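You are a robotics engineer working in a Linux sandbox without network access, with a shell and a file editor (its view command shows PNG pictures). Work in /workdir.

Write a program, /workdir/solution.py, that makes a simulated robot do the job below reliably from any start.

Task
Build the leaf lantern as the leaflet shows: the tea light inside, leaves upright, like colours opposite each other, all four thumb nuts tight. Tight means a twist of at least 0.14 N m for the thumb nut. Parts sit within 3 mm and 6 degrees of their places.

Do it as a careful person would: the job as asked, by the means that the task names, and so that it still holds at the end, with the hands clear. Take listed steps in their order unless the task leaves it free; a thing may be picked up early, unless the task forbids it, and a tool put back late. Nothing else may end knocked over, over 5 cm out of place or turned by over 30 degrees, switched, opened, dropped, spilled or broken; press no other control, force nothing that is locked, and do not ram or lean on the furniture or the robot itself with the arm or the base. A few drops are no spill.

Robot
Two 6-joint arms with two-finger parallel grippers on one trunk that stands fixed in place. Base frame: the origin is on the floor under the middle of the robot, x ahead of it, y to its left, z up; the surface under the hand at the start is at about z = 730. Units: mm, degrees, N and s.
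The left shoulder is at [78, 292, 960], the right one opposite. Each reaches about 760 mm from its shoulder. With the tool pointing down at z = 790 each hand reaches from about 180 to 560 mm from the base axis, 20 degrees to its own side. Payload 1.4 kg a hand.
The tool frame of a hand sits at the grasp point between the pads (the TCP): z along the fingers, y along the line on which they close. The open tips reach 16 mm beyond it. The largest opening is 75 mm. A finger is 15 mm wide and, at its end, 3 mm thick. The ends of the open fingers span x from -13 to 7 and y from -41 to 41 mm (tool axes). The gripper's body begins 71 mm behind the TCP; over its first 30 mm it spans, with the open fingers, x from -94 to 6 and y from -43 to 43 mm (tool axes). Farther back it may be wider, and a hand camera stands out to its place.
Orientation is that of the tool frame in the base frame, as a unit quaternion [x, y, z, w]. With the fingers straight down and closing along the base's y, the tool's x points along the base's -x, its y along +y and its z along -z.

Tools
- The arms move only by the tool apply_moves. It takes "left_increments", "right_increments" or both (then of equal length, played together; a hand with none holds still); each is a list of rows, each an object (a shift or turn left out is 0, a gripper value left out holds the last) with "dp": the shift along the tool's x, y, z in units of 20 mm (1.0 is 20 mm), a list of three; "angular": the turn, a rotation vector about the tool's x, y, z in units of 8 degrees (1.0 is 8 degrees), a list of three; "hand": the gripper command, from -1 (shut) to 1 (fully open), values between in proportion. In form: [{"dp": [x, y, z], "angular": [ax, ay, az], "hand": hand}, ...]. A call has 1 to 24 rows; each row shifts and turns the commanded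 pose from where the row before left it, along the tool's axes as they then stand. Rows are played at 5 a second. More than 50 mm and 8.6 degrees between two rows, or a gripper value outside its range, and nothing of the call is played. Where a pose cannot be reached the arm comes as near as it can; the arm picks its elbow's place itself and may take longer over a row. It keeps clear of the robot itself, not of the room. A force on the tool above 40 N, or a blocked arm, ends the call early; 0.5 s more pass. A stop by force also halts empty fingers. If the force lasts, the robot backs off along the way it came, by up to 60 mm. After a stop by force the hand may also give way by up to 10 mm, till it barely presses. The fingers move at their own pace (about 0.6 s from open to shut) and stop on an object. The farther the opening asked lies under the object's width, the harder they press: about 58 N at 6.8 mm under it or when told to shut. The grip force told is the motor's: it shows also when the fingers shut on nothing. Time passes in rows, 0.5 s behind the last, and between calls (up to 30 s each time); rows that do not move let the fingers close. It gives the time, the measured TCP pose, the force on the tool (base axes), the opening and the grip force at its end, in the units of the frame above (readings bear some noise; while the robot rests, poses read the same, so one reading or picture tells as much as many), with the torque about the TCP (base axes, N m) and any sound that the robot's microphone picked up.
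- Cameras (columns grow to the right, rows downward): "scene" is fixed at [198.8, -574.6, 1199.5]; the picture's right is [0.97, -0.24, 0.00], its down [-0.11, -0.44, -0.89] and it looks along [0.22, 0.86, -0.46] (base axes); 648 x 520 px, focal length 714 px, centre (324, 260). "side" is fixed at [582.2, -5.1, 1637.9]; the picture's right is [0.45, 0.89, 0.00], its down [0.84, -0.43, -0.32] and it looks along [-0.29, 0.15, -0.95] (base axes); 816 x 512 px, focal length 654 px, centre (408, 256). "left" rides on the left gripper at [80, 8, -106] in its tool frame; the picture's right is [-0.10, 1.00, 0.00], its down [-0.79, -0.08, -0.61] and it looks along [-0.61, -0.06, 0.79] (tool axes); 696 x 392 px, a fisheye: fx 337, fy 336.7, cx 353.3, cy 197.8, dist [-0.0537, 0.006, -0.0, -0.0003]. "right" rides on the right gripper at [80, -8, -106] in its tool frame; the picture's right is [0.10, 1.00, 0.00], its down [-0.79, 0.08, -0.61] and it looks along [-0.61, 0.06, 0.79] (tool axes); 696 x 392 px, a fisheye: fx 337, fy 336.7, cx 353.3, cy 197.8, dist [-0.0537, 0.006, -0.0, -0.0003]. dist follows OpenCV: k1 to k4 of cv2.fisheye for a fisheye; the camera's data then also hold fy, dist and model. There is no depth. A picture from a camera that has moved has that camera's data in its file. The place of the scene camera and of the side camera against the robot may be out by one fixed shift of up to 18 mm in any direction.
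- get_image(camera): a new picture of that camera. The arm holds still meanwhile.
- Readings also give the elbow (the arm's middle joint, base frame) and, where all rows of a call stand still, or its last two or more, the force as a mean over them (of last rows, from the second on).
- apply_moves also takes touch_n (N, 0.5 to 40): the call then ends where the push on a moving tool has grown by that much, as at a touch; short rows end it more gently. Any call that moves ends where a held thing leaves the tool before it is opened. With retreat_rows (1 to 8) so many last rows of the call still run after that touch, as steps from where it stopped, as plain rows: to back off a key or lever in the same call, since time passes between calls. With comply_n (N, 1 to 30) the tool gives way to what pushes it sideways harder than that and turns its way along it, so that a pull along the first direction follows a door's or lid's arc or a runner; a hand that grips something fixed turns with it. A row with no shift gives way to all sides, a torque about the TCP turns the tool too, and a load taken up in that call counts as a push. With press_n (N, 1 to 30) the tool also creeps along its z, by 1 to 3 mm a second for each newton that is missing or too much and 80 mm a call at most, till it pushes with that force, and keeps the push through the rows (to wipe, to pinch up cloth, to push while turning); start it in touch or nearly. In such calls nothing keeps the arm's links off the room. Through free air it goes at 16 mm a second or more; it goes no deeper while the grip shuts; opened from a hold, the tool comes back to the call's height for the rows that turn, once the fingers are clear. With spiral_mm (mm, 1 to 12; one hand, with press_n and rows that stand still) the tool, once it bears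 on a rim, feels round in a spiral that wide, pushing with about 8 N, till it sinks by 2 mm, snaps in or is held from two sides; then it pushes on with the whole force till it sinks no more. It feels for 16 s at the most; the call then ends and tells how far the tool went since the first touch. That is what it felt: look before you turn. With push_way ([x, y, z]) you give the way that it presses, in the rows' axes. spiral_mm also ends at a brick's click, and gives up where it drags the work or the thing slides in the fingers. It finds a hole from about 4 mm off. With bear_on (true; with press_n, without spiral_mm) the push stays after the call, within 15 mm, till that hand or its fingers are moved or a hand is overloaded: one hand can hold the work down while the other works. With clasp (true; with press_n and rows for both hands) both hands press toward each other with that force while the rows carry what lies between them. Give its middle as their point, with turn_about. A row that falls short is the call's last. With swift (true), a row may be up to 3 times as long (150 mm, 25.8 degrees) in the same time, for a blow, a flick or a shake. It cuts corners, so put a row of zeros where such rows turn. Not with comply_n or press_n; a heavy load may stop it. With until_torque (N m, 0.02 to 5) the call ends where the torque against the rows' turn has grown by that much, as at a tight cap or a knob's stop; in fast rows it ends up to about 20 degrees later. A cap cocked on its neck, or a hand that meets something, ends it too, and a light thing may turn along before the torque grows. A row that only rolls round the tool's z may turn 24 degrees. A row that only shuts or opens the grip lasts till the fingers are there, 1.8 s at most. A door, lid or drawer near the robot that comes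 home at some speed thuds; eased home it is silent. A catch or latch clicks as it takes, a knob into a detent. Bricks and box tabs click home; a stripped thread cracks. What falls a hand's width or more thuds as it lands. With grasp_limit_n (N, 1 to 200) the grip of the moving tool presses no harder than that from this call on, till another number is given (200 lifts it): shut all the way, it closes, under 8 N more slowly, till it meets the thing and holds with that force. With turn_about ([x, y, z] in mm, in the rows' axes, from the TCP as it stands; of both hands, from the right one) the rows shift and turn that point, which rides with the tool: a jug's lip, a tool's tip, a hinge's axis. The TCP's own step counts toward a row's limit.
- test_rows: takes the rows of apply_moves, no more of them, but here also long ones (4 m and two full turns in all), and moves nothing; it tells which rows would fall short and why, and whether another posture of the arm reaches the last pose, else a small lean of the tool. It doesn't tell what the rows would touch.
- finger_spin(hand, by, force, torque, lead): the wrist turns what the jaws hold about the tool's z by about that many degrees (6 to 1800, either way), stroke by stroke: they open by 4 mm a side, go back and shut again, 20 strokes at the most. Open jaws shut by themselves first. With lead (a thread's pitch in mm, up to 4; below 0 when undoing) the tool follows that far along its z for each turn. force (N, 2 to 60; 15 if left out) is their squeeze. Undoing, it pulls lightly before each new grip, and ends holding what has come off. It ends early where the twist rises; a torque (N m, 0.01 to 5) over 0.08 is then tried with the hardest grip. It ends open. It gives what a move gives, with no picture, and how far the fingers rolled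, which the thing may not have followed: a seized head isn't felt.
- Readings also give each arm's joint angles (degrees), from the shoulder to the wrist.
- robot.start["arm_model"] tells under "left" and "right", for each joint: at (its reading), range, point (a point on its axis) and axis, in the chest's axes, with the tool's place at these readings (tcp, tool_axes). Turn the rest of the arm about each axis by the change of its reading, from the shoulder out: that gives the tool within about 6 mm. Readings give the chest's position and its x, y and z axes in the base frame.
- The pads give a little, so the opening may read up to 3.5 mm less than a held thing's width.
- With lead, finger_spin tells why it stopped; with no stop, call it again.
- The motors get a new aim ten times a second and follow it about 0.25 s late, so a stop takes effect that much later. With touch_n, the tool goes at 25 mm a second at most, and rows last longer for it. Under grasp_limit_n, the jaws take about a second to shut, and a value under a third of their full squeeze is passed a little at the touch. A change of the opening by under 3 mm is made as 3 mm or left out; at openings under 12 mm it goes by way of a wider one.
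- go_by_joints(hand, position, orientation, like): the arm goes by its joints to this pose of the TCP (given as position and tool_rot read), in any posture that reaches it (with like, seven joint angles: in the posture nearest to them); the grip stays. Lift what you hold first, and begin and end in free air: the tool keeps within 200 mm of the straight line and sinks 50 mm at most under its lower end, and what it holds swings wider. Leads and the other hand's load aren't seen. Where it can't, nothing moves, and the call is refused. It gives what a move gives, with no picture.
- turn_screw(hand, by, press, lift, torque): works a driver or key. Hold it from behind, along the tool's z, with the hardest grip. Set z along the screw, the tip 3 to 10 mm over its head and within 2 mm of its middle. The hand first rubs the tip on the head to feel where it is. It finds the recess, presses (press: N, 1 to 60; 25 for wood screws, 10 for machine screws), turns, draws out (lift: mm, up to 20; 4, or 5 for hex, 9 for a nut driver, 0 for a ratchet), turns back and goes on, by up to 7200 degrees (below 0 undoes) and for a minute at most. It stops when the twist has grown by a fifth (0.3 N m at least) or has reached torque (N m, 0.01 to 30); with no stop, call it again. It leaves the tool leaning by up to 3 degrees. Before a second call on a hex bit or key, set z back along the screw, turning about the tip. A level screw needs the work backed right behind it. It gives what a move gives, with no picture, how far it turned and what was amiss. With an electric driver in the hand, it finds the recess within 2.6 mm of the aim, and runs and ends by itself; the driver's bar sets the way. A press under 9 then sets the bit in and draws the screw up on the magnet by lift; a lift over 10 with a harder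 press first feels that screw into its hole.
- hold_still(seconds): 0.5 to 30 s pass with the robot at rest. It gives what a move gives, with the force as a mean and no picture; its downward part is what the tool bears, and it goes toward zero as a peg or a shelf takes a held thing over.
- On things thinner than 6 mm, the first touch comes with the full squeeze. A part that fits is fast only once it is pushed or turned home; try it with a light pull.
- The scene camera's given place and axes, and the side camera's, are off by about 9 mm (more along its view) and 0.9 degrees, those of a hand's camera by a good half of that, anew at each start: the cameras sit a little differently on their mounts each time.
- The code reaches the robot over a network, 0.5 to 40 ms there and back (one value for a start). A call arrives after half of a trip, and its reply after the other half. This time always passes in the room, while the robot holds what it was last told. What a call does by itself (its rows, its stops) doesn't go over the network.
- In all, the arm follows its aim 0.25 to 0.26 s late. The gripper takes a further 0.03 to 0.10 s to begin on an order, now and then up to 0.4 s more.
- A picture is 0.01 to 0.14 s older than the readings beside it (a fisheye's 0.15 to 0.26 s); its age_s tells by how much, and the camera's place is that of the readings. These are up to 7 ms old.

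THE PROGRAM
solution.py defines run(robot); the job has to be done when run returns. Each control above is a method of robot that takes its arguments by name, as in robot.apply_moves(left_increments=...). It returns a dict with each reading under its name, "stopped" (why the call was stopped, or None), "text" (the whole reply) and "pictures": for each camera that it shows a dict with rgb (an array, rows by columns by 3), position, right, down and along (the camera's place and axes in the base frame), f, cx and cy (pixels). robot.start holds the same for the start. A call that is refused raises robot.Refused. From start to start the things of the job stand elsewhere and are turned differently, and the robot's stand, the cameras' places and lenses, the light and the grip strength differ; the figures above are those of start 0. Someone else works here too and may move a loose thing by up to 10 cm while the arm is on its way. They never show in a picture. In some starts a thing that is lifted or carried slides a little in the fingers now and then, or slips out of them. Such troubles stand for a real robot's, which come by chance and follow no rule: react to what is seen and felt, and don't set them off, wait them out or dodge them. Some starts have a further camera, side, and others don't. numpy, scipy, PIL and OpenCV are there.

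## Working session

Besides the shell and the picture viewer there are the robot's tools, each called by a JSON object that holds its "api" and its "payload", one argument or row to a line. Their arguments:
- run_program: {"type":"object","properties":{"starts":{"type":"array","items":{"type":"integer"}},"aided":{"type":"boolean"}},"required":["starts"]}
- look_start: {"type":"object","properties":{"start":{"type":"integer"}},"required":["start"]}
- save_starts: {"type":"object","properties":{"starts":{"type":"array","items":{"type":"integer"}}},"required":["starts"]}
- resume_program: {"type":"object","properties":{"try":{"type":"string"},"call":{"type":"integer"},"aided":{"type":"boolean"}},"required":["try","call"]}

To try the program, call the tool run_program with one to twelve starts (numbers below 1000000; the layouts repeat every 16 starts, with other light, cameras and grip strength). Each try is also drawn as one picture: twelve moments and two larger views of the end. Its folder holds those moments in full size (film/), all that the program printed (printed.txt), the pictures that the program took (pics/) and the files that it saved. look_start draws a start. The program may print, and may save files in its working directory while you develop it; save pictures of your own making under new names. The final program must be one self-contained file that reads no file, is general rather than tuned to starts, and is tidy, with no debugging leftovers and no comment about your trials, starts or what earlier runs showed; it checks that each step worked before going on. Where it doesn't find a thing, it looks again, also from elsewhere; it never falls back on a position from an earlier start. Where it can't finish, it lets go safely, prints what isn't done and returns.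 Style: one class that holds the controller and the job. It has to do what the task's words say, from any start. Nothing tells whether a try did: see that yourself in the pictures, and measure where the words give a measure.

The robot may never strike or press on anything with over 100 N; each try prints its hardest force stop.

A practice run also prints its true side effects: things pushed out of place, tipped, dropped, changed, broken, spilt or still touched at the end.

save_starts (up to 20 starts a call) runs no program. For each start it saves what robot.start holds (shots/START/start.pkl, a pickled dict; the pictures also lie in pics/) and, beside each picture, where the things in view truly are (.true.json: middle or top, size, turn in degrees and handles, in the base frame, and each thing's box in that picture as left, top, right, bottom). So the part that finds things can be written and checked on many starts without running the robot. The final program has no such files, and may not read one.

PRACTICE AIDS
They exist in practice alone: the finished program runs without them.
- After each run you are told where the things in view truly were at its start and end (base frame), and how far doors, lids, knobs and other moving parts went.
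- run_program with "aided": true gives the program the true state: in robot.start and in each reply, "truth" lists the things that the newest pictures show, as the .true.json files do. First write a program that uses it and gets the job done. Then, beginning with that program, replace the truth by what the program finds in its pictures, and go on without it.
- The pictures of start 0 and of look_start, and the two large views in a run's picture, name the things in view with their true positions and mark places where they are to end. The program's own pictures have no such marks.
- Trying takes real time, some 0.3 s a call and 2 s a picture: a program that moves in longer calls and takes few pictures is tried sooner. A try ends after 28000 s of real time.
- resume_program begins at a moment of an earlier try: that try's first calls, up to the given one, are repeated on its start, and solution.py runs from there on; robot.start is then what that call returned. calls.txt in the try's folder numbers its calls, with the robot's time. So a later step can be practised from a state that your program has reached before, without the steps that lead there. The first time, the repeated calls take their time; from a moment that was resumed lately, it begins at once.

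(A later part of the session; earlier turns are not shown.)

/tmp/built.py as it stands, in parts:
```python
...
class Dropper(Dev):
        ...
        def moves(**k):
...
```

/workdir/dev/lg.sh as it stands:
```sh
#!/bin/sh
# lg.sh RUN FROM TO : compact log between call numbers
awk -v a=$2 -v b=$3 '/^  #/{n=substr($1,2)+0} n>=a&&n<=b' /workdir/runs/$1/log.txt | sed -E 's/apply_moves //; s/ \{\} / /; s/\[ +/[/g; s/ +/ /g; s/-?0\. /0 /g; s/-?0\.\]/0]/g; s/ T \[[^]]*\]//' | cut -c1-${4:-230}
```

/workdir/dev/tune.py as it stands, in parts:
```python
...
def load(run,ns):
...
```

{"api": "run_program", "payload": {
  "starts": [12,47,43,21,60,63,59,53,11,5,15,28]
}}

```text
start 12: the program ran to its end; ended at 113 s after 69 calls; force stops 0; side effects: none; picture: runs/029_start12/film.png
truly, at the start (base frame, mm): battery tea light middle [315.0, -1.0, 752.0], turned -65.0 degrees; grooved post middle [450.0, 287.0, 789.0], turned -90.0 degrees; lantern pane middle [493.0, -263.0, 788.0], turned -90.0 degrees; grooved post middle [450.0, 232.0, 789.0], turned -90.0 degrees; lantern pane middle [583.0, -263.0, 788.0], turned -90.0 degrees; grooved post middle [450.0, 177.0, 789.0], turned -90.0 degrees; lantern pane middle [628.0, -263.0, 788.0], turned -90.0 degrees; grooved post middle [450.0, 122.0, 789.0], turned -90.0 degrees; lantern pane middle [538.0, -263.0, 788.0], turned -90.0 degrees; lantern roof middle [633.0, 274.0, 749.0], turned 91.0 degrees; lantern dome middle [370.0, -250.0, 757.0], turned 64.0 degrees; thumb nut middle [397.0, -30.0, 746.0], turned -91.0 degrees; thumb nut middle [437.0, 9.0, 746.0], turned -136.0 degrees; thumb nut middle [455.0, 52.0, 747.0], turned -15.0 degrees; thumb nut middle [470.0, -133.0,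 746.0], turned 7.0 degrees; leaf pane middle [496.0, 458.0, 739.0], turned 0.0 degrees
truly, at the end (base frame, mm): battery tea light middle [308.0, -1.0, 752.0], turned -67.0 degrees; grooved post middle [449.0, 284.0, 789.0], turned -91.0 degrees; lantern pane middle [392.0, -149.0, 740.0], turned -179.0 degrees; grooved post middle [448.0, 229.0, 789.0], turned -91.0 degrees; lantern pane middle [570.0, -268.0, 788.0], turned -91.0 degrees; grooved post middle [447.0, 174.0, 789.0], turned -91.0 degrees; lantern pane middle [623.0, -262.0, 762.0], turned -92.0 degrees; grooved post middle [446.0, 119.0, 789.0], turned -91.0 degrees; lantern pane middle [382.0, -46.0, 753.0], turned -170.0 degrees; lantern roof middle [632.0, 267.0, 749.0], turned 90.0 degrees; lantern dome middle [358.0, -251.0, 757.0], turned 63.0 degrees; thumb nut middle [389.0, -31.0, 746.0], turned -92.0 degrees; thumb nut middle [430.0, 7.0, 746.0], turned -138.0 degrees; thumb nut middle [449.0, 49.0, 747.0], turned -16.0 degrees; thumb nut middle [460.0, -136.0, 746.0], turned 6.0 degrees; lantern base middle [547.0, -33.0, 803.0], turned -91.0 degrees
survey 32; 
 pane3 roll 19 d 9 F 30 w 2.2 sup 0.97/0.13 [ 1.  0.  1.  0. -0.  0.] TROUBLE 68 board; 222 s real, 35 cpu

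start 47: the program ran to its end; ended at 116 s after 73 calls; force stops 0; side effects: none; picture: runs/029_start47/film.png
truly, at the start (base frame, mm): battery tea light middle [335.0, -114.0, 755.0], turned 34.0 degrees; grooved post middle [450.0, 287.0, 789.0], turned -90.0 degrees; lantern pane middle [494.0, -263.0, 788.0], turned -90.0 degrees; grooved post middle [450.0, 232.0, 789.0], turned -90.0 degrees; lantern pane middle [584.0, -263.0, 788.0], turned -90.0 degrees; grooved post middle [450.0, 177.0, 789.0], turned -90.0 degrees; lantern pane middle [629.0, -263.0, 788.0], turned -90.0 degrees; grooved post middle [450.0, 122.0, 789.0], turned -90.0 degrees; lantern pane middle [539.0, -263.0, 788.0], turned -90.0 degrees; lantern roof middle [553.0, 216.0, 749.0], turned -4.0 degrees; lantern dome middle [340.0, -202.0, 757.0], turned 87.0 degrees; thumb nut middle [447.0, 53.0, 746.0], turned 48.0 degrees; thumb nut middle [504.0, 79.0, 746.0], turned -101.0 degrees; thumb nut middle [401.0, -27.0, 746.0], turned 118.0 degrees; thumb nut middle [456.0, -47.0, 747.0], turned -17.0 degrees; leaf pane middle [496.0, 458.0, 739.0], turned 0.0 degrees
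truly, at the end (base frame, mm): battery tea light middle [327.0, -114.0, 755.0], turned 33.0 degrees; grooved post middle [449.0, 285.0, 789.0], turned -91.0 degrees; lantern pane middle [404.0, -146.0, 743.0], turned 173.0 degrees; grooved post middle [448.0, 230.0, 789.0], turned -91.0 degrees; lantern pane middle [571.0, -267.0, 788.0], turned -91.0 degrees; grooved post middle [447.0, 175.0, 789.0], turned -91.0 degrees; lantern pane middle [624.0, -265.0, 762.0], turned -91.0 degrees; grooved post middle [446.0, 120.0, 789.0], turned -91.0 degrees; lantern pane middle [385.0, -48.0, 752.0], turned -170.0 degrees; lantern roof middle [551.0, 212.0, 749.0], turned -5.0 degrees; lantern dome middle [330.0, -202.0, 757.0], turned 86.0 degrees; thumb nut middle [442.0, 51.0, 746.0], turned 47.0 degrees; thumb nut middle [499.0, 76.0, 746.0], turned -102.0 degrees; thumb nut middle [394.0, -28.0, 746.0], turned 116.0 degrees; thumb nut middle [449.0, -49.0, 747.0], turned -18.0 degrees; lantern base middle [548.0, -32.0, 803.0], turned -91.0 degrees
survey 32; 
 pane3 roll 17 d 7 F 200 w 1.9 sup 0.94/0.44 [ 1.  0. -0. -0. -0. -0.] TROUBLE 72 board; 231 s real, 35 cpu

start 43: the program ran to its end; ended at 113 s after 71 calls; force stops 0; side effects: none; picture: runs/029_start43/film.png
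truly, at the start (base frame, mm): battery tea light middle [338.0, -103.0, 755.0], turned -75.0 degrees; grooved post middle [450.0, 237.0, 789.0], turned -90.0 degrees; lantern pane middle [493.0, -313.0, 788.0], turned -90.0 degrees; grooved post middle [450.0, 182.0, 789.0], turned -90.0 degrees; lantern pane middle [583.0, -313.0, 788.0], turned -90.0 degrees; grooved post middle [450.0, 127.0, 789.0], turned -90.0 degrees; lantern pane middle [628.0, -313.0, 788.0], turned -90.0 degrees; grooved post middle [450.0, 72.0, 789.0], turned -90.0 degrees; lantern pane middle [538.0, -313.0, 788.0], turned -90.0 degrees; lantern roof middle [589.0, 133.0, 749.0], turned 79.0 degrees; lantern dome middle [368.0, -420.0, 757.0], turned 42.0 degrees; thumb nut middle [535.0, 22.0, 747.0], turned 38.0 degrees; thumb nut middle [446.0, -28.0, 746.0], turned 57.0 degrees; thumb nut middle [491.0, -189.0, 746.0], turned 121.0 degrees; thumb nut middle [437.0, -128.0, 746.0], turned -28.0 degrees; leaf pane middle [496.0, 408.0, 739.0], turned 0.0 degrees
truly, at the end (base frame, mm): battery tea light middle [333.0, -103.0, 755.0], turned -76.0 degrees; grooved post middle [449.0, 235.0, 789.0], turned -91.0 degrees; lantern pane middle [382.0, -199.0, 740.0], turned -163.0 degrees; grooved post middle [449.0, 180.0, 789.0], turned -91.0 degrees; lantern pane middle [575.0, -316.0, 788.0], turned -91.0 degrees; grooved post middle [448.0, 125.0, 789.0], turned -91.0 degrees; lantern pane middle [628.0, -312.0, 762.0], turned -90.0 degrees; grooved post middle [447.0, 70.0, 789.0], turned -91.0 degrees; lantern pane middle [410.0, -95.0, 750.0], turned 162.0 degrees; lantern roof middle [587.0, 130.0, 749.0], turned 78.0 degrees; lantern dome middle [359.0, -420.0, 757.0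], turned 41.0 degrees; thumb nut middle [532.0, 19.0, 747.0], turned 37.0 degrees; thumb nut middle [442.0, -30.0, 746.0], turned 56.0 degrees; thumb nut middle [485.0, -191.0, 746.0], turned 121.0 degrees; thumb nut middle [432.0, -129.0, 746.0], turned -29.0 degrees; leaf lantern leaflet middle [801.0, -150.0, 863.0], turned -89.0 degrees
survey 32; 
 pane3 roll 19 d 7 F 27 w 2.0 sup 0.95/0.07 [ 0. -0.  1. -0. -0. -0.] TROUBLE 70 board; 222 s real, 35 cpu

start 21: the program ran to its end; ended at 109 s after 71 calls; force stops 0; side effects: none; picture: runs/029_start21/film.png
truly, at the start (base frame, mm): battery tea light middle [331.0, -211.0, 755.0], turned -70.0 degrees; grooved post middle [450.0, 337.0, 789.0], turned -90.0 degrees; lantern pane middle [494.0, -213.0, 788.0], turned -90.0 degrees; grooved post middle [450.0, 282.0, 789.0], turned -90.0 degrees; lantern pane middle [584.0, -213.0, 788.0], turned -90.0 degrees; grooved post middle [450.0, 227.0, 789.0], turned -90.0 degrees; lantern pane middle [629.0, -213.0, 788.0], turned -90.0 degrees; grooved post middle [450.0, 172.0, 789.0], turned -90.0 degrees; lantern pane middle [539.0, -213.0, 788.0], turned -90.0 degrees; lantern roof middle [607.0, 341.0, 749.0], turned 136.0 degrees; lantern dome middle [332.0, -73.0, 757.0], turned 172.0 degrees; thumb nut middle [469.0, 130.0, 746.0], turned -121.0 degrees; thumb nut middle [470.0, -74.0, 747.0], turned -29.0 degrees; thumb nut middle [396.0, 47.0, 746.0], turned 113.0 degrees; thumb nut middle [441.0, 76.0, 746.0], turned -83.0 degrees; leaf pane middle [496.0, 508.0, 739.0], turned 0.0 degrees
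truly, at the end (base frame, mm): battery tea light middle [318.0, -211.0, 755.0], turned -71.0 degrees; grooved post middle [449.0, 334.0, 789.0], turned -91.0 degrees; lantern pane middle [386.0, -102.0, 751.0], turned -170.0 degrees; grooved post middle [448.0, 279.0, 789.0], turned -91.0 degrees; lantern pane middle [569.0, -218.0, 788.0], turned -91.0 degrees; grooved post middle [446.0, 224.0, 789.0], turned -91.0 degrees; lantern pane middle [622.0, -214.0, 762.0], turned -91.0 degrees; grooved post middle [445.0, 169.0, 789.0], turned -91.0 degrees; lantern pane middle [391.0, -82.0, 752.0], turned 165.0 degrees; lantern roof middle [606.0, 335.0, 749.0], turned 134.0 degrees; lantern dome middle [322.0, -73.0, 757.0], turned 170.0 degrees; thumb nut middle [463.0, 127.0, 746.0], turned -123.0 degrees; thumb nut middle [460.0, -77.0, 747.0], turned -31.0 degrees; thumb nut middle [389.0, 46.0, 746.0], turned 112.0 degrees; thumb nut middle [434.0, 74.0, 746.0], turned -84.0 degrees; lantern base middle [547.0, 17.0, 803.0], turned -91.0 degrees
survey 32; 
 pane3 roll 19 d 5 F 200 w 2.2 sup 0.72/0.47 [ 1. -0. -0. -0. -1. -0.] TROUBLE 70 board; 221 s real, 34 cpu

start 60: the program ran to its end; ended at 108 s after 68 calls; force stops 0; side effects: none; picture: runs/029_start60/film.png
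truly, at the start (base frame, mm): battery tea light middle [315.0, -1.0, 752.0], turned -65.0 degrees; grooved post middle [450.0, 287.0, 789.0], turned -90.0 degrees; lantern pane middle [494.0, -263.0, 788.0], turned -90.0 degrees; grooved post middle [450.0, 232.0, 789.0], turned -90.0 degrees; lantern pane middle [584.0, -263.0, 788.0], turned -90.0 degrees; grooved post middle [450.0, 177.0, 789.0], turned -90.0 degrees; lantern pane middle [629.0, -263.0, 788.0], turned -90.0 degrees; grooved post middle [450.0, 122.0, 789.0], turned -90.0 degrees; lantern pane middle [539.0, -263.0, 788.0], turned -90.0 degrees; lantern roof middle [633.0, 274.0, 749.0], turned 92.0 degrees; lantern dome middle [370.0, -250.0, 757.0], turned 64.0 degrees; thumb nut middle [397.0, -30.0, 746.0], turned -91.0 degrees; thumb nut middle [437.0, 9.0, 746.0], turned -136.0 degrees; thumb nut middle [455.0, 52.0, 747.0], turned -15.0 degrees; thumb nut middle [470.0, -133.0, 746.0], turned 7.0 degrees; leaf pane middle [496.0, 458.0, 739.0], turned 0.0 degrees
truly, at the end (base frame, mm): battery tea light middle [309.0, -1.0, 752.0], turned -66.0 degrees; grooved post middle [449.0, 285.0, 789.0], turned -91.0 degrees; lantern pane middle [399.0, -150.0, 740.0], turned 175.0 degrees; grooved post middle [448.0, 230.0, 789.0], turned -91.0 degrees; lantern pane middle [572.0, -267.0, 788.0], turned -91.0 degrees; grooved post middle [447.0, 175.0, 789.0], turned -91.0 degrees; lantern pane middle [625.0, -263.0, 762.0], turned -91.0 degrees; grooved post middle [446.0, 120.0, 789.0], turned -91.0 degrees; lantern pane middle [409.0, -46.0, 752.0], turned 169.0 degrees; lantern roof middle [632.0, 269.0, 749.0], turned 91.0 degrees; lantern dome middle [360.0, -251.0, 757.0], turned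 63.0 degrees; thumb nut middle [391.0, -31.0, 746.0], turned -92.0 degrees; thumb nut middle [431.0, 7.0, 746.0], turned -137.0 degrees; thumb nut middle [450.0, 50.0, 747.0], turned -16.0 degrees; thumb nut middle [462.0, -135.0, 746.0], turned 6.0 degrees; lantern base middle [549.0, -32.0, 803.0], turned -91.0 degrees
survey 32; 
 pane3 roll 19 d 5 F 200 w 1.9 sup 0.98/0.35 [ 0. -0. -0. -1. -1.  0.] TROUBLE 67 board; 209 s real, 34 cpu

start 63: the program ran to its end; ended at 112 s after 71 calls; force stops 0; side effects: none; picture: runs/029_start63/film.png
truly, at the start (base frame, mm): battery tea light middle [335.0, -114.0, 755.0], turned 34.0 degrees; grooved post middle [450.0, 287.0, 789.0], turned -90.0 degrees; lantern pane middle [494.0, -263.0, 788.0], turned -90.0 degrees; grooved post middle [450.0, 232.0, 789.0], turned -90.0 degrees; lantern pane middle [584.0, -263.0, 788.0], turned -90.0 degrees; grooved post middle [450.0, 177.0, 789.0], turned -90.0 degrees; lantern pane middle [629.0, -263.0, 788.0], turned -90.0 degrees; grooved post middle [450.0, 122.0, 789.0], turned -90.0 degrees; lantern pane middle [539.0, -263.0, 788.0], turned -90.0 degrees; lantern roof middle [553.0, 216.0, 749.0], turned -4.0 degrees; lantern dome middle [340.0, -202.0, 757.0], turned 87.0 degrees; thumb nut middle [447.0, 53.0, 746.0], turned 48.0 degrees; thumb nut middle [504.0, 79.0, 746.0], turned -101.0 degrees; thumb nut middle [401.0, -27.0, 746.0], turned 118.0 degrees; thumb nut middle [456.0, -47.0, 747.0], turned -17.0 degrees; leaf pane middle [496.0, 458.0, 739.0], turned 0.0 degrees
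truly, at the end (base frame, mm): battery tea light middle [326.0, -114.0, 755.0], turned 33.0 degrees; grooved post middle [449.0, 285.0, 789.0], turned -91.0 degrees; lantern pane middle [376.0, -235.0, 751.0], turned 150.0 degrees; grooved post middle [448.0, 230.0, 789.0], turned -91.0 degrees; lantern pane middle [570.0, -268.0, 788.0], turned -91.0 degrees; grooved post middle [447.0, 175.0, 789.0], turned -91.0 degrees; lantern pane middle [623.0, -263.0, 762.0], turned -91.0 degrees; grooved post middle [446.0, 120.0, 789.0], turned -91.0 degrees; lantern pane middle [400.0, -44.0, 754.0], turned 174.0 degrees; lantern roof middle [550.0, 211.0, 749.0], turned -5.0 degrees; lantern dome middle [329.0, -202.0, 757.0], turned 86.0 degrees; thumb nut middle [441.0, 51.0, 746.0], turned 47.0 degrees; thumb nut middle [499.0, 76.0, 746.0], turned -102.0 degrees; thumb nut middle [394.0, -28.0, 746.0], turned 116.0 degrees; thumb nut middle [448.0, -49.0, 747.0], turned -18.0 degrees; lantern base middle [547.0, -33.0, 803.0], turned -91.0 degrees
survey 32; 
 pane3 roll 17 d 5 F 200 w 1.8 sup 0.92/0.19 [ 0. -0.  0.  0.  0.  0.] TROUBLE 70 board; 233 s real, 36 cpu

start 59: the program ran to its end; ended at 111 s after 69 calls; force stops 0; side effects: none; picture: runs/029_start59/film.png
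truly, at the start (base frame, mm): battery tea light middle [338.0, -103.0, 755.0], turned -75.0 degrees; grooved post middle [450.0, 237.0, 789.0], turned -90.0 degrees; lantern pane middle [493.0, -313.0, 788.0], turned -90.0 degrees; grooved post middle [450.0, 182.0, 789.0], turned -90.0 degrees; lantern pane middle [583.0, -313.0, 788.0], turned -90.0 degrees; grooved post middle [450.0, 127.0, 789.0], turned -90.0 degrees; lantern pane middle [628.0, -313.0, 788.0], turned -90.0 degrees; grooved post middle [450.0, 72.0, 789.0], turned -90.0 degrees; lantern pane middle [538.0, -313.0, 788.0], turned -90.0 degrees; lantern roof middle [589.0, 133.0, 749.0], turned 79.0 degrees; lantern dome middle [368.0, -420.0, 757.0], turned 42.0 degrees; thumb nut middle [535.0, 22.0, 747.0], turned 38.0 degrees; thumb nut middle [446.0, -28.0, 746.0], turned 57.0 degrees; thumb nut middle [491.0, -189.0, 746.0], turned 121.0 degrees; thumb nut middle [437.0, -128.0, 746.0], turned -28.0 degrees; leaf pane middle [496.0, 408.0, 739.0], turned 0.0 degrees
truly, at the end (base frame, mm): battery tea light middle [334.0, -103.0, 755.0], turned -76.0 degrees; grooved post middle [450.0, 236.0, 789.0], turned -91.0 degrees; lantern pane middle [383.0, -200.0, 740.0], turned -163.0 degrees; grooved post middle [449.0, 181.0, 789.0], turned -91.0 degrees; lantern pane middle [577.0, -315.0, 788.0], turned -91.0 degrees; grooved post middle [449.0, 126.0, 789.0], turned -91.0 degrees; lantern pane middle [630.0, -311.0, 762.0], turned -90.0 degrees; grooved post middle [448.0, 71.0, 789.0], turned -91.0 degrees; lantern pane middle [406.0, -198.0, 743.0], turned -175.0 degrees; lantern roof middle [588.0, 131.0, 749.0], turned 78.0 degrees; lantern dome middle [362.0, -420.0, 757.0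], turned 41.0 degrees; thumb nut middle [533.0, 20.0, 747.0], turned 37.0 degrees; thumb nut middle [443.0, -29.0, 746.0], turned 56.0 degrees; thumb nut middle [487.0, -191.0, 746.0], turned 121.0 degrees; thumb nut middle [433.0, -129.0, 746.0], turned -29.0 degrees; leaf lantern leaflet middle [801.0, -150.0, 863.0], turned -89.0 degrees
survey 32; 
 pane3 roll 20 d 5 F 24 w 1.9 sup 0.97/0.32 [ 1. -0.  0. -1. -1. -0.] TROUBLE 68 board; 229 s real, 36 cpu

start 53: the program ran to its end; ended at 111 s after 70 calls; force stops 0; side effects: none; picture: runs/029_start53/film.png
truly, at the start (base frame, mm): battery tea light middle [331.0, -211.0, 755.0], turned -70.0 degrees; grooved post middle [450.0, 337.0, 789.0], turned -90.0 degrees; lantern pane middle [493.0, -213.0, 788.0], turned -90.0 degrees; grooved post middle [450.0, 282.0, 789.0], turned -90.0 degrees; lantern pane middle [583.0, -213.0, 788.0], turned -90.0 degrees; grooved post middle [450.0, 227.0, 789.0], turned -90.0 degrees; lantern pane middle [628.0, -213.0, 788.0], turned -90.0 degrees; grooved post middle [450.0, 172.0, 789.0], turned -90.0 degrees; lantern pane middle [538.0, -213.0, 788.0], turned -90.0 degrees; lantern roof middle [607.0, 341.0, 749.0], turned 135.0 degrees; lantern dome middle [332.0, -73.0, 757.0], turned 172.0 degrees; thumb nut middle [469.0, 130.0, 746.0], turned -121.0 degrees; thumb nut middle [470.0, -74.0, 747.0], turned -29.0 degrees; thumb nut middle [396.0, 47.0, 746.0], turned 113.0 degrees; thumb nut middle [441.0, 76.0, 746.0], turned -83.0 degrees; leaf pane middle [496.0, 508.0, 739.0], turned 0.0 degrees
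truly, at the end (base frame, mm): battery tea light middle [318.0, -211.0, 755.0], turned -71.0 degrees; grooved post middle [449.0, 334.0, 789.0], turned -91.0 degrees; lantern pane middle [385.0, -100.0, 751.0], turned -169.0 degrees; grooved post middle [448.0, 279.0, 789.0], turned -91.0 degrees; lantern pane middle [570.0, -218.0, 788.0], turned -91.0 degrees; grooved post middle [447.0, 224.0, 789.0], turned -91.0 degrees; lantern pane middle [624.0, -213.0, 762.0], turned -93.0 degrees; grooved post middle [446.0, 169.0, 789.0], turned -91.0 degrees; lantern pane middle [396.0, -86.0, 751.0], turned 174.0 degrees; lantern roof middle [606.0, 335.0, 749.0], turned 134.0 degrees; lantern dome middle [322.0, -73.0, 757.0], turned 171.0 degrees; thumb nut middle [464.0, 127.0, 746.0], turned -123.0 degrees; thumb nut middle [460.0, -77.0, 747.0], turned -31.0 degrees; thumb nut middle [389.0, 46.0, 746.0], turned 112.0 degrees; thumb nut middle [435.0, 74.0, 746.0], turned -84.0 degrees; lantern base middle [547.0, 17.0, 803.0], turned -91.0 degrees
survey 32; 
 pane3 roll 18 d 9 F 30 w 1.9 sup 0.91/0.37 [ 0.  0.  1.  0. -0.  0.] TROUBLE 69 board; 236 s real, 36 cpu

start 11: the program ran to its end; ended at 119 s after 75 calls; force stops 0; side effects: none; picture: runs/029_start11/film.png
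truly, at the start (base frame, mm): battery tea light middle [338.0, -103.0, 755.0], turned -75.0 degrees; grooved post middle [450.0, 237.0, 789.0], turned -90.0 degrees; lantern pane middle [493.0, -313.0, 788.0], turned -90.0 degrees; grooved post middle [450.0, 182.0, 789.0], turned -90.0 degrees; lantern pane middle [583.0, -313.0, 788.0], turned -90.0 degrees; grooved post middle [450.0, 127.0, 789.0], turned -90.0 degrees; lantern pane middle [628.0, -313.0, 788.0], turned -90.0 degrees; grooved post middle [450.0, 72.0, 789.0], turned -90.0 degrees; lantern pane middle [538.0, -313.0, 788.0], turned -90.0 degrees; lantern roof middle [589.0, 133.0, 749.0], turned 79.0 degrees; lantern dome middle [368.0, -420.0, 757.0], turned 42.0 degrees; thumb nut middle [535.0, 22.0, 747.0], turned 38.0 degrees; thumb nut middle [446.0, -28.0, 746.0], turned 57.0 degrees; thumb nut middle [491.0, -189.0, 746.0], turned 121.0 degrees; thumb nut middle [437.0, -128.0, 746.0], turned -28.0 degrees; leaf pane middle [496.0, 408.0, 739.0], turned 0.0 degrees
truly, at the end (base frame, mm): battery tea light middle [330.0, -103.0, 755.0], turned -77.0 degrees; grooved post middle [449.0, 234.0, 789.0], turned -91.0 degrees; lantern pane middle [396.0, -200.0, 740.0], turned 174.0 degrees; grooved post middle [448.0, 179.0, 789.0], turned -91.0 degrees; lantern pane middle [570.0, -318.0, 788.0], turned -91.0 degrees; grooved post middle [447.0, 124.0, 789.0], turned -91.0 degrees; lantern pane middle [623.0, -315.0, 762.0], turned -91.0 degrees; grooved post middle [446.0, 69.0, 789.0], turned -91.0 degrees; lantern pane middle [405.0, -99.0, 750.0], turned 164.0 degrees; lantern roof middle [586.0, 127.0, 749.0], turned 77.0 degrees; lantern dome middle [353.0, -421.0, 757.0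], turned 40.0 degrees; thumb nut middle [529.0, 17.0, 747.0], turned 37.0 degrees; thumb nut middle [439.0, -30.0, 746.0], turned 56.0 degrees; thumb nut middle [481.0, -192.0, 746.0], turned 120.0 degrees; thumb nut middle [428.0, -130.0, 746.0], turned -29.0 degrees; leaf lantern leaflet middle [801.0, -150.0, 863.0], turned -89.0 degrees
survey 32; 
 pane3 roll 19 d 7 F 200 w 2.1 sup 0.63/0.38 [ 1.  0.  1. -0. -1.  0.] TROUBLE 74 board; 237 s real, 36 cpu

start 5: the program ran to its end; ended at 153 s after 115 calls; force stops 0; side effects: none; picture: runs/029_start5/film.png
truly, at the start (base frame, mm): battery tea light middle [331.0, -211.0, 755.0], turned -70.0 degrees; grooved post middle [450.0, 337.0, 789.0], turned -90.0 degrees; lantern pane middle [493.0, -213.0, 788.0], turned -90.0 degrees; grooved post middle [450.0, 282.0, 789.0], turned -90.0 degrees; lantern pane middle [583.0, -213.0, 788.0], turned -90.0 degrees; grooved post middle [450.0, 227.0, 789.0], turned -90.0 degrees; lantern pane middle [628.0, -213.0, 788.0], turned -90.0 degrees; grooved post middle [450.0, 172.0, 789.0], turned -90.0 degrees; lantern pane middle [538.0, -213.0, 788.0], turned -90.0 degrees; lantern roof middle [607.0, 341.0, 749.0], turned 135.0 degrees; lantern dome middle [332.0, -73.0, 757.0], turned 172.0 degrees; thumb nut middle [469.0, 130.0, 746.0], turned -121.0 degrees; thumb nut middle [470.0, -74.0, 747.0], turned -29.0 degrees; thumb nut middle [396.0, 47.0, 746.0], turned 113.0 degrees; thumb nut middle [441.0, 76.0, 746.0], turned -83.0 degrees; leaf pane middle [496.0, 508.0, 739.0], turned 0.0 degrees
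truly, at the end (base frame, mm): battery tea light middle [311.0, -211.0, 755.0], turned -72.0 degrees; grooved post middle [448.0, 333.0, 789.0], turned -92.0 degrees; lantern pane middle [402.0, -103.0, 749.0], turned 163.0 degrees; grooved post middle [447.0, 278.0, 789.0], turned -92.0 degrees; lantern pane middle [522.0, -160.0, 782.0], turned 179.0 degrees; grooved post middle [445.0, 223.0, 789.0], turned -92.0 degrees; lantern pane middle [473.0, -224.0, 788.0], turned 88.0 degrees; grooved post middle [443.0, 168.0, 789.0], turned -92.0 degrees; lantern pane middle [393.0, -82.0, 750.0], turned -173.0 degrees; lantern roof middle [605.0, 332.0, 749.0], turned 134.0 degrees; lantern dome middle [317.0, -73.0, 757.0], turned 170.0 degrees; thumb nut middle [461.0, 125.0, 746.0], turned -123.0 degrees; thumb nut middle [455.0, -77.0, 747.0], turned -32.0 degrees; thumb nut middle [385.0, 45.0, 746.0], turned 111.0 degrees; thumb nut middle [431.0, 72.0, 746.0], turned -85.0 degrees; lantern base middle [543.0, 15.0, 803.0], turned -92.0 degrees
survey 32; 
 pane3 roll 18 d 5 F 200 w 1.8 sup 0.78/0.51 [-0.  0.  0.  0.  2. -0.] [-1.  0.  1.  1.  2. -0.] ok
 pane2 roll -17 d 7 F 27 w 1.8 sup 0.83/0.84 [ 2.  0. -0.  0. -0. -0.] TROUBLE 114 the right hand does not get the pane right down; 277 s real, 38 cpu

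start 15: the program ran to its end; ended at 238 s after 234 calls; force stops 0; side effects: none; picture: runs/029_start15/film.png
truly, at the start (base frame, mm): battery tea light middle [335.0, -114.0, 755.0], turned 34.0 degrees; grooved post middle [450.0, 287.0, 789.0], turned -90.0 degrees; lantern pane middle [493.0, -263.0, 788.0], turned -90.0 degrees; grooved post middle [450.0, 232.0, 789.0], turned -90.0 degrees; lantern pane middle [583.0, -263.0, 788.0], turned -90.0 degrees; grooved post middle [450.0, 177.0, 789.0], turned -90.0 degrees; lantern pane middle [628.0, -263.0, 788.0], turned -90.0 degrees; grooved post middle [450.0, 122.0, 789.0], turned -90.0 degrees; lantern pane middle [538.0, -263.0, 788.0], turned -90.0 degrees; lantern roof middle [553.0, 216.0, 749.0], turned -4.0 degrees; lantern dome middle [340.0, -202.0, 757.0], turned 87.0 degrees; thumb nut middle [447.0, 53.0, 746.0], turned 48.0 degrees; thumb nut middle [504.0, 79.0, 746.0], turned -101.0 degrees; thumb nut middle [401.0, -27.0, 746.0], turned 117.0 degrees; thumb nut middle [456.0, -47.0, 747.0], turned -17.0 degrees; leaf pane middle [496.0, 458.0, 739.0], turned 0.0 degrees
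truly, at the end (base frame, mm): battery tea light middle [300.0, -111.0, 755.0], turned 30.0 degrees; grooved post middle [446.0, 280.0, 789.0], turned -94.0 degrees; lantern pane middle [349.0, -236.0, 749.0], turned 151.0 degrees; grooved post middle [441.0, 225.0, 789.0], turned -94.0 degrees; lantern pane middle [491.0, -279.0, 788.0], turned -94.0 degrees; grooved post middle [437.0, 170.0, 789.0], turned -94.0 degrees; lantern pane middle [446.0, -272.0, 788.0], turned 86.0 degrees; grooved post middle [433.0, 115.0, 789.0], turned -94.0 degrees; lantern pane middle [371.0, -43.0, 754.0], turned 167.0 degrees; lantern roof middle [543.0, 201.0, 749.0], turned -8.0 degrees; lantern dome middle [297.0, -199.0, 757.0], turned 83.0 degrees; thumb nut middle [425.0, 47.0, 746.0], turned 43.0 degrees; thumb nut middle [483.0, 68.0, 746.0], turned -105.0 degrees; thumb nut middle [373.0, -29.0, 746.0], turned 113.0 degrees; thumb nut middle [426.0, -54.0, 747.0], turned -21.0 degrees; lantern base middle [526.0, -42.0, 803.0], turned -94.0 degrees
survey 32; 
 pane3 roll 17 d 7 F 200 w 2.2 sup 0.66/0.95 [ 0. -0.  1. -0.  1. -0.] [-1.  0.  1.  0. -0. -0.] ok
 pane2 roll -17 d 5 F 24 w 1.9 sup 0.86/0.90 [ 0.  0.  1.  0. -0. -0.] [-0.  0.  1.  0. -0.  0.] ok
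 pane2 roll -17 d 5 F 200 w 1.9 sup 0.88/0.96 [ 1.  0.  0.  1. -2. -0.] [ 0.  0.  0.  0. -1. -0.] ok
 pane3 roll -15 d 7 F 27 w 1.9 sup 0.83/0.94 [-0.  0. -1.  0. -1. -0.] [-0. -0. -1. -0. -1. -0.] ok
 pane2 roll -17 d 9 F 30 w 1.9 sup 0.92/0.89 [ 1. -0.  0. -0. -1. -0.] [ 1. -0.  0.  0.  1. -0.] ok413 s real, 46 cpu

start 28: the program ran to its end; ended at 115 s after 69 calls; force stops 0; side effects: none; picture: runs/029_start28/film.png
truly, at the start (base frame, mm): battery tea light middle [315.0, -1.0, 752.0], turned -65.0 degrees; grooved post middle [450.0, 287.0, 789.0], turned -90.0 degrees; lantern pane middle [493.0, -263.0, 788.0], turned -90.0 degrees; grooved post middle [450.0, 232.0, 789.0], turned -90.0 degrees; lantern pane middle [583.0, -263.0, 788.0], turned -90.0 degrees; grooved post middle [450.0, 177.0, 789.0], turned -90.0 degrees; lantern pane middle [628.0, -263.0, 788.0], turned -90.0 degrees; grooved post middle [450.0, 122.0, 789.0], turned -90.0 degrees; lantern pane middle [538.0, -263.0, 788.0], turned -90.0 degrees; lantern roof middle [633.0, 274.0, 749.0], turned 91.0 degrees; lantern dome middle [370.0, -250.0, 757.0], turned 64.0 degrees; thumb nut middle [397.0, -30.0, 746.0], turned -91.0 degrees; thumb nut middle [437.0, 9.0, 746.0], turned -136.0 degrees; thumb nut middle [455.0, 52.0, 747.0], turned -15.0 degrees; thumb nut middle [470.0, -133.0, 746.0], turned 7.0 degrees; lantern work board middle [500.0, -28.0, 745.0], turned -90.0 degrees
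truly, at the end (base frame, mm): battery tea light middle [163.0, -135.0, 64.0], turned -94.0 degrees; grooved post middle [448.0, 284.0, 789.0], turned -91.0 degrees; lantern pane middle [397.0, -149.0, 740.0], turned 174.0 degrees; grooved post middle [446.0, 229.0, 789.0], turned -91.0 degrees; lantern pane middle [573.0, -269.0, 788.0], turned -91.0 degrees; grooved post middle [446.0, 174.0, 789.0], turned -91.0 degrees; lantern pane middle [617.0, -270.0, 788.0], turned -91.0 degrees; grooved post middle [445.0, 119.0, 789.0], turned -91.0 degrees; lantern pane middle [398.0, -45.0, 753.0], turned -180.0 degrees; lantern roof middle [631.0, 267.0, 749.0], turned 90.0 degrees; lantern dome middle [356.0, -251.0, 757.0], turned 63.0 degrees; thumb nut middle [388.0, -32.0, 746.0], turned -92.0 degrees; thumb nut middle [429.0, 6.0, 746.0], turned -138.0 degrees; thumb nut middle [448.0, 49.0, 747.0], turned -16.0 degrees; thumb nut middle [459.0, -136.0, 746.0], turned 6.0 degrees; lantern base middle [546.0, -33.0, 803.0], turned -91.0 degrees
survey 32; 
 pane3 roll 19 d 7 F 200 w 2.4 sup 0.61/0.41 [-2.  0. -1.  0.  8.  0.] TROUBLE 68 board; 236 s real, 36 cpu
```

```bash
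cd /workdir; sh dev/lg.sh 029_start60 33 68 150 | grep -v '^<< plan\|>> travel'
```

```text
 #33 right 15 t 68.6 w 21.9 F [-2.7, -0.1, 1.0] 
 look [('right', 34)] board 0.93 right [-1.2 0.64 -0.11 -0.18 0.1 0.03] | pane0 1.00/50 [-0.05 0.1 0.03 -0.07 0 0 ] | base 0.87/182 [-0.23 1.34 0 0 0 
 #35 right 2 t 69.6 w 21.9 F [0.3, 1.0, -0.1] 
 look [('right', 36)] board 0.89 right [-1.36 0.58 0.11 -0.16 0.06 -0.11] | pane0 1.00/56 [0.33 0.28 0 0.15 0 -0.01] | base 0.85/138 [0.12 0.06 0 0 0 
 #37 right 3 t 70.8 w 21.9 F [0.3, -0.1, -0.1] 
 look [('right', 38)] board 0.89 right [-0.83 0.41 0.14 -0.11 0.06 -0.1 ] | pane0 0.95/73 [-0.03 -0.06 0 -0.04 0 -0.06] | base 0.82/122 [0.12 0.43 0 0
 #39 right 1 {'grasp_limit_n': 200} t 71.9 w 2.0 F [0.8, -0.5, 1.7] 
 look [('right', 40)] board 0.89 right [-0.01 0.17 -0.1 -0.04 0.04 0 ] | pane0 0.93/57 [0.54 -0.05 0 0.23 0 0.23] | base 0.97/110 [-0.05 0.34 0 0 0 0.
 #41 right 5 t 73.5 w 2.0 F [0.3, -0.3, -0.7] 
 look [('right', 42)] board 0.93 right [0.77 -0.16 0.16 0.02 0.08 0.06] | pane0 0.84/56 [0.04 0.24 0.06 0.24 0.03 0.13] | base 0.96/151 [-0.04 0.18 0 
 #43 right 21 t 79.0 w 2.0 F [-0.6, -0.5, -0.3] 
 #44 right 1 t 80.3 w 20.1 F [-1.2, -0.3, 1.0] 
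>> lose pane0 dropped
>> back_off right
>> pick right pane1 <[-1.81 0 92.76] z[0.26 0 -0.97] yaw 180>
 #45 right 17 t 84.8 w 23.1 F [-0.9, -1.2, 0.1] 
 look [('right', 46)] board 0.99 right [-1.43 0.39 0.53 -0.15 0.04 -0.19] | pane1 1.00/51 [0.7 0.75 0.01 0.38 0.02 -0.29] | base 0.89/108 [-0.25 -0.42
 #47 right 2 t 85.8 w 23.1 F [-1.5, 0.3, -1.0] 
 look [('right', 48)] board 0.98 right [-0.07 -0.18 -0.11 0.01 0.07 0 ] | pane1 0.88/72 [-0.12 0.08 0 0.09 -0.01 -0.1 ] | base 0.87/90 [-0.07 0.34 0 0
 #49 right 3 t 87.0 w 23.1 F [0.4, -0.2, 0.2] 
 look [('right', 50)] board 0.93 right [-0.06 0.16 -0.1 -0.05 0.04 0 ] | pane1 0.94/65 [0.14 -0.62 0 -0.23 0 0.05] | base 0.90/77 [-0.2 0.09 0 0 0 0.1
 #51 right 1 {'grasp_limit_n': 200} t 88.0 w 2.0 F [-1.3, 0.9, -0.2] 
 look [('right', 52)] board 0.97 right [0.48 -0.15 -0.05 0.03 0.05 0.06] | pane1 0.91/54 [0.33 0.18 0 0.27 0 0 ] | base 0.92/27 [0.32 0.07 0 0 0 -0.03
 #53 right 5 t 89.7 w 2.0 F [0.4, -0.6, -1.6] 
 look [('right', 54)] board 0.97 right [0.4 0.35 0.27 -0.09 0.07 0.06] | pane1 0.96/55 [0.65 -0.16 0.13 -0.04 -0.39 -0.02] | base 0.86/59 [0.05 -0.02 
 #55 right 24 t 95.8 w 2.0 F [-2.2, -1.3, -0.3] 
 #56 right 1 t 96.5 w 2.0 F [-1.1, -1.4, -0.4] 
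 #57 right 1 t 97.4 w 20.1 F [0.5, -0.2, 0.6] 
>> lose pane1 dropped
>> back_off right
>> pick right pane3 <[0 2.28 108.62] z[0 -0.33 -0.95] yaw -0>
 #58 right 15 t 101.5 w 23.0 F [3.4, 0.7, 1.2] 
 look [('right', 59)] board 0.92 right [-0.63 -0.55 0.24 0.1 -0.11 -0.01] | pane3 0.90/74 [0.4 -1.07 0.02 0.56 -0.05 -0.28]
 #60 right 2 t 102.5 w 23.0 F [-2.7, -0.4, -0.1] 
 look [('right', 61)] board 0.86 right [-1.07 -0.27 0.12 0.03 -0.12 0.08] | pane3 0.88/78 [0.36 0.34 -0.01 0.09 0.04 0.17]
 #62 right 3 t 103.7 w 23.0 F [-1.0, 1.1, 0.4] 
 look [('right', 63)] board 0.94 right [-0.27 -0.15 0.04 -0.01 -0.06 0 ] | pane3 0.80/80 [-0.33 -0.07 0 0.06 0 0.03]
 #64 right 1 {'grasp_limit_n': 200} t 104.7 w 3.1 F [-0.4, -0.3, 4.1] 
 #65 right 7 t 106.7 w 1.9 F [-0.4, 0.7, -1.3] 
 #66 right 1 {'grasp_limit_n': 200} t 107.4 w 1.9 F [-1.0, -0.8, -0.6] 
<< follow_board False 0.0s
 look [('right', 67)] board 0.35 right [0.19 -0.07 0.07 0 0.02 0 ] | pane3 0.98/52 [1.11 1.51 -0.01 0.82 -0.58 0.02]
 #68 right 1 t 108.4 w 19.7 F [2.0, 1.8, 0.7] 
```

```bash
cd /workdir; python - <<'E'
import pickle,numpy as np,cv2,glob
np.set_printoptions(suppress=True,precision=1,linewidth=200)
f=open('runs/029_start60/moves.pkl','rb')
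while True:
    try: m=pickle.load(f)
    except EOFError: break
    if m[0]>=60: print(m[0],'aim',m[4][:3,3],m[4][:3,2]*10,'read',m[5][:3,3],m[5][:3,2]*10,m[6],m[7])
p=sorted(glob.glob('runs/029_start60/pics/*.png')); print(p[-3:])
cv2.imwrite('v/a.png',np.hstack([cv2.imread(x) for x in p[-2:]]))
E
ls runs/029_start60/film; grep -n "follow_board\|>> pick\|>> insert\|>> let_go" runs/029_start15/log.txt | cut -c1-120 | head -50
```

```text
60 aim [ 627.  -258.7  853.7] [ 3.1  0.  -9.5] read [ 624.5 -260.3  853.1] [ 3.1 -0.  -9.5] [-2.7, -0.4, -0.1] [-0.5, 56.8, 0.0, 52.0, 53.4, 89.9, 88.2]
62 aim [ 627.9 -257.4  840.2] [ 3.1  0.  -9.5] read [ 626.4 -258.9  840.1] [ 3.1 -0.  -9.5] [-1.0, 1.1, 0.4] [-0.3, 57.9, 0.0, 53.0, 51.3, 89.9, 88.4]
64 aim [ 627.9 -257.4  840.2] [ 3.1  0.  -9.5] read [ 623.7 -258.4  840. ] [ 2.9 -0.  -9.6] [-0.4, -0.3, 4.1] [-0.2, 57.8, 0.0, 53.0, 52.1, 90.0, 88.7]
65 aim [ 627.9 -257.4  876.2] [ 3.1  0.  -9.5] read [ 622.  -259.6  871.6] [ 2.9 -0.1 -9.6] [-0.4, 0.7, -1.3] [-0.2, 57.0, 0.0, 47.0, 59.4, 90.6, 88.8]
66 aim [ 627.9 -257.4  876.2] [ 3.1  0.  -9.5] read [ 622.6 -259.7  871.7] [ 2.9 -0.1 -9.6] [-1.0, -0.8, -0.6] [-0.2, 57.0, 0.0, 47.0, 59.2, 90.6, 88.8]
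68 aim [ 627.9 -257.4  876.2] [ 3.1  0.  -9.5] read [ 625.6 -258.   874.1] [ 3.  -0.1 -9.5] [2.0, 1.8, 0.7] [-0.2, 57.0, 0.0, 46.9, 58.5, 90.2, 88.8]
['runs/029_start60/pics/072_right.png', 'runs/029_start60/pics/074_right.png', 'runs/029_start60/pics/079_right.png']
00_0s.png
01_6s.png
02_12s.png
03_33s.png
04_40s.png
05_53s.png
06_69s.png
07_79s.png
08_85s.png
09_102s.png
10_107s.png
11_108s.png
30:>> pick right pane0 <[-1.81  0.   92.76] z[ 0.26  0.   -0.97] yaw 180>
49:>> pick right pane1 <[-1.81  0.   92.76] z[ 0.26  0.   -0.97] yaw 180>
67:>> pick right pane3 <[  0.     2.05 106.69] z[-0.   -0.29 -0.96] yaw -0>
79:<< follow_board True 0.0s
81:>> insert right pane3 seat<[  -5. -235.    0.] z[0. 0. 1.] yaw 90>
113:>> let_go right pane3 seat<[  -5. -235.    0.] z[0. 0. 1.] yaw -90>
119:>> pick right pane2 <[  0.     2.05 108.69] z[ 0.   -0.29 -0.96] yaw 180>
130:<< follow_board True 0.0s
132:>> insert right pane2 seat<[  40. -235.    0.] z[0. 0. 1.] yaw 90>
186:>> let_go right pane2 seat<[  40. -235.    0.] z[0. 0. 1.] yaw 90>
194:>> pick right pane2 <[  0.     2.05 108.69] z[ 0.   -0.29 -0.96] yaw 180>
208:<< follow_board True 0.0s
210:>> insert right pane2 seat<[  40. -235.    0.] z[0. 0. 1.] yaw 90>
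248:>> let_go right pane2 seat<[  40. -235.    0.] z[0. 0. 1.] yaw 90>
254:>> pick right pane3 <[ -0.    -1.81 106.76] z[ 0.    0.26 -0.97] yaw -0>
269:<< follow_board True 0.0s
271:>> insert right pane3 seat<[  -5. -235.    0.] z[0. 0. 1.] yaw 90>
297:>> let_go right pane3 seat<[  -5. -235.    0.] z[0. 0. 1.] yaw -90>
305:>> pick right pane2 <[  0.     2.05 104.69] z[ 0.   -0.29 -0.96] yaw 180>
322:<< follow_board True 0.0s
324:>> insert right pane2 seat<[  40. -235.    0.] z[0. 0. 1.] yaw 90>
371:>> let_go right pane2 seat<[  40. -235.    0.] z[0. 0. 1.] yaw 90>
```

View /workdir/v/a.png

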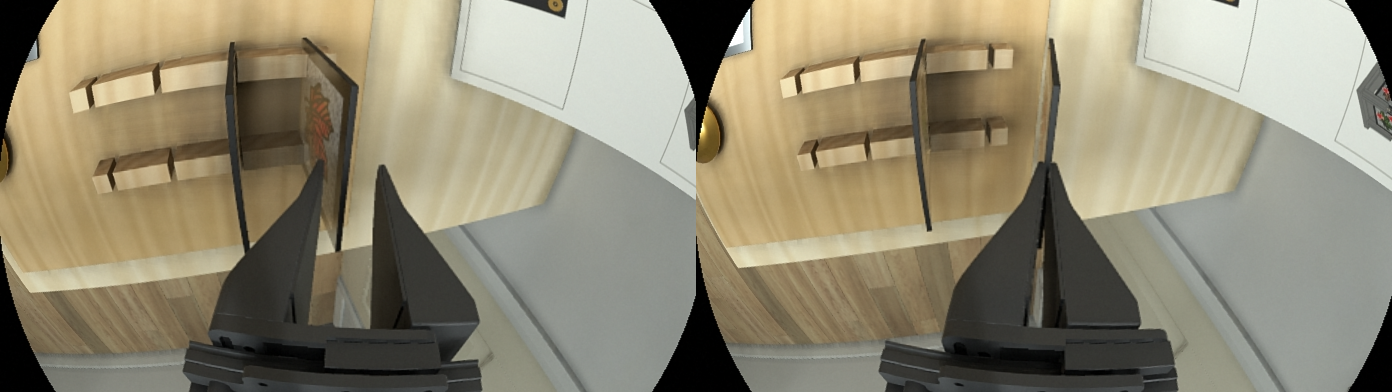

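```bash
cd /workdir; grep -n "" runs/029_start60/calls.txt | sed -n '62,66p' | cut -c1-150; cat > solution.py <<'E'
import numpy as np
from scipy.spatial.transform import Rotation as R
def run(robot):
    r=robot.start; M=R.from_quat(r['right_tool_rot']).as_matrix()
    def show(t,r):
        g=robot.get_image(camera='right')
        print(t,r['right_position'],r['right_force'],r['right_grip_width'],[(x['centre'],x['yaw']) for x in g['truth'] if 'pane' in x['name'] and x['centre'][0]>550 and x['centre'][1]<0])
    show('open',r)
    r=robot.apply_moves(right_increments=[{'hand':-1}],grasp_limit_n=24); show('shut',r)
    for k in range(10):
        r=robot.apply_moves(right_increments=[{'dp':list(M.T@[0,0,4/20])}]); show(k,r)
E
```

```text
62:62 103.7 s apply_moves
63:63 103.8 s get_image
64:64 104.7 s apply_moves
65:65 106.7 s apply_moves
66:66 107.4 s apply_moves
```

{"api": "resume_program", "payload": {
  "try": "029_start60",
  "call": 63,
  "aided": true
}}

```text
start 60: the program ran to its end; ended at 114 s after 23 calls; force stops 0; side effects: lantern pane2 is still touched; picture: runs/030_start60/film.png
truly, at the start (base frame, mm): battery tea light middle [315.0, -1.0, 752.0], turned -65.0 degrees; grooved post middle [450.0, 287.0, 789.0], turned -90.0 degrees; lantern pane middle [494.0, -263.0, 788.0], turned -90.0 degrees; grooved post middle [450.0, 232.0, 789.0], turned -90.0 degrees; lantern pane middle [584.0, -263.0, 788.0], turned -90.0 degrees; grooved post middle [450.0, 177.0, 789.0], turned -90.0 degrees; lantern pane middle [629.0, -263.0, 788.0], turned -90.0 degrees; grooved post middle [450.0, 122.0, 789.0], turned -90.0 degrees; lantern pane middle [539.0, -263.0, 788.0], turned -90.0 degrees; lantern roof middle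 [633.0, 274.0, 749.0], turned 92.0 degrees; lantern dome middle [370.0, -250.0, 757.0], turned 64.0 degrees; thumb nut middle [397.0, -30.0, 746.0], turned -91.0 degrees; thumb nut middle [437.0, 9.0, 746.0], turned -136.0 degrees; thumb nut middle [455.0, 52.0, 747.0], turned -15.0 degrees; thumb nut middle [470.0, -133.0, 746.0], turned 7.0 degrees; leaf pane middle [496.0, 458.0, 739.0], turned 0.0 degrees
truly, at the end (base frame, mm): battery tea light middle [312.0, -1.0, 752.0], turned -66.0 degrees; grooved post middle [449.0, 286.0, 789.0], turned -91.0 degrees; lantern pane middle [403.0, -150.0, 740.0], turned 176.0 degrees; grooved post middle [449.0, 231.0, 789.0], turned -91.0 degrees; lantern pane middle [578.0, -265.0, 788.0], turned -91.0 degrees; grooved post middle [448.0, 176.0, 789.0], turned -91.0 degrees; lantern pane middle [643.0, -262.0, 826.0], turned -90.0 degrees; grooved post middle [448.0, 121.0, 789.0], turned -91.0 degrees; lantern pane middle [412.0, -45.0, 752.0], turned 170.0 degrees; lantern roof middle [632.0, 271.0, 749.0], turned 91.0 degrees; lantern dome middle [365.0, -250.0, 757.0], turned 64.0 degrees; thumb nut middle [394.0, -31.0, 746.0], turned -91.0 degrees; thumb nut middle [434.0, 8.0, 746.0], turned -137.0 degrees; thumb nut middle [453.0, 51.0, 747.0], turned -16.0 degrees; thumb nut middle [466.0, -134.0, 746.0], turned 6.0 degrees; lantern base middle [552.0, -30.0, 803.0], turned -91.0 degrees
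open [626.3, -258.8, 840.1] [-1.4, -0.9, -0.4] 23.0 [([584.0, -263.0, 788.0], -90.0), ([629.0, -263.0, 788.0], -90.0)]
shut [621.3, -258.4, 838.8] [1.0, 0.0, 3.3] 3.6 [([584.0, -263.0, 788.0], -90.0), ([628.0, -263.0, 788.0], -90.0)]
0 [620.8, -258.1, 839.4] [-6.0, -0.2, -3.5] 3.6 [([584.0, -263.0, 788.0], -90.0), ([627.0, -263.0, 788.0], -90.0)]
1 [620.6, -258.9, 841.0] [1.5, -1.1, -4.6] 3.6 [([584.0, -263.0, 788.0], -90.0), ([627.0, -263.0, 788.0], -90.0)]
2 [619.8, -259.3, 841.4] [-3.7, 0.8, -10.5] 3.4 [([583.0, -263.0, 788.0], -90.0), ([626.0, -263.0, 788.0], -90.0)]
3 [616.2, -261.7, 843.6] [4.3, 0.4, -9.8] 3.2 [([579.0, -265.0, 788.0], -90.0), ([622.0, -265.0, 789.0], -90.0)]
4 [614.6, -261.8, 847.6] [-2.2, 0.7, -2.4] 3.2 [([578.0, -265.0, 788.0], -91.0), ([621.0, -265.0, 794.0], -90.0)]
5 [613.9, -260.3, 856.4] [-1.1, -1.4, -1.2] 3.1 [([578.0, -265.0, 788.0], -91.0), ([621.0, -263.0, 803.0], -90.0)]
6 [614.5, -259.9, 860.8] [0.1, -0.1, -1.3] 3.1 [([578.0, -265.0, 788.0], -91.0), ([621.0, -263.0, 807.0], -90.0)]
7 [623.3, -258.8, 870.4] [-5.2, -0.1, -0.7] 2.4 [([578.0, -265.0, 788.0], -91.0), ([642.0, -262.0, 821.0], -90.0)]
8 [625.3, -259.1, 874.4] [-0.8, 0.1, -0.7] 2.2 [([578.0, -265.0, 788.0], -91.0), ([644.0, -262.0, 824.0], -90.0)]
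9 [624.7, -258.7, 876.9] [-0.5, -0.2, -0.6] 2.2 [([578.0, -265.0, 788.0], -91.0), ([643.0, -262.0, 826.0], -90.0)]
```

```bash
cd /workdir; cat > solution.py <<'E'
import numpy as np
from scipy.spatial.transform import Rotation as R
def run(robot):
    r=robot.start; M=R.from_quat(r['right_tool_rot']).as_matrix()
    def show(t,r):
        g=robot.get_image(camera='right')
        print(t,r['right_position'],r['right_force'],r['right_grip_width'],[x['centre'] for x in g['truth'] if 'pane' in x['name'] and x['centre'][0]>550 and x['centre'][1]<0])
    goal=np.array(r['right_position'])+[1.2,0,0]
    r=robot.apply_moves(right_increments=[{'hand':-1}],grasp_limit_n=24); show('shut',r)
    for k,h in enumerate((0,0,7,7,7,7,7)):
        e=(goal-r['right_position'])*[1,1,0]+[0,0,h]
        r=robot.apply_moves(right_increments=[{'dp':list(M.T@e/20)},{}]); show(k,r)
E
```

```text
(no output)
```

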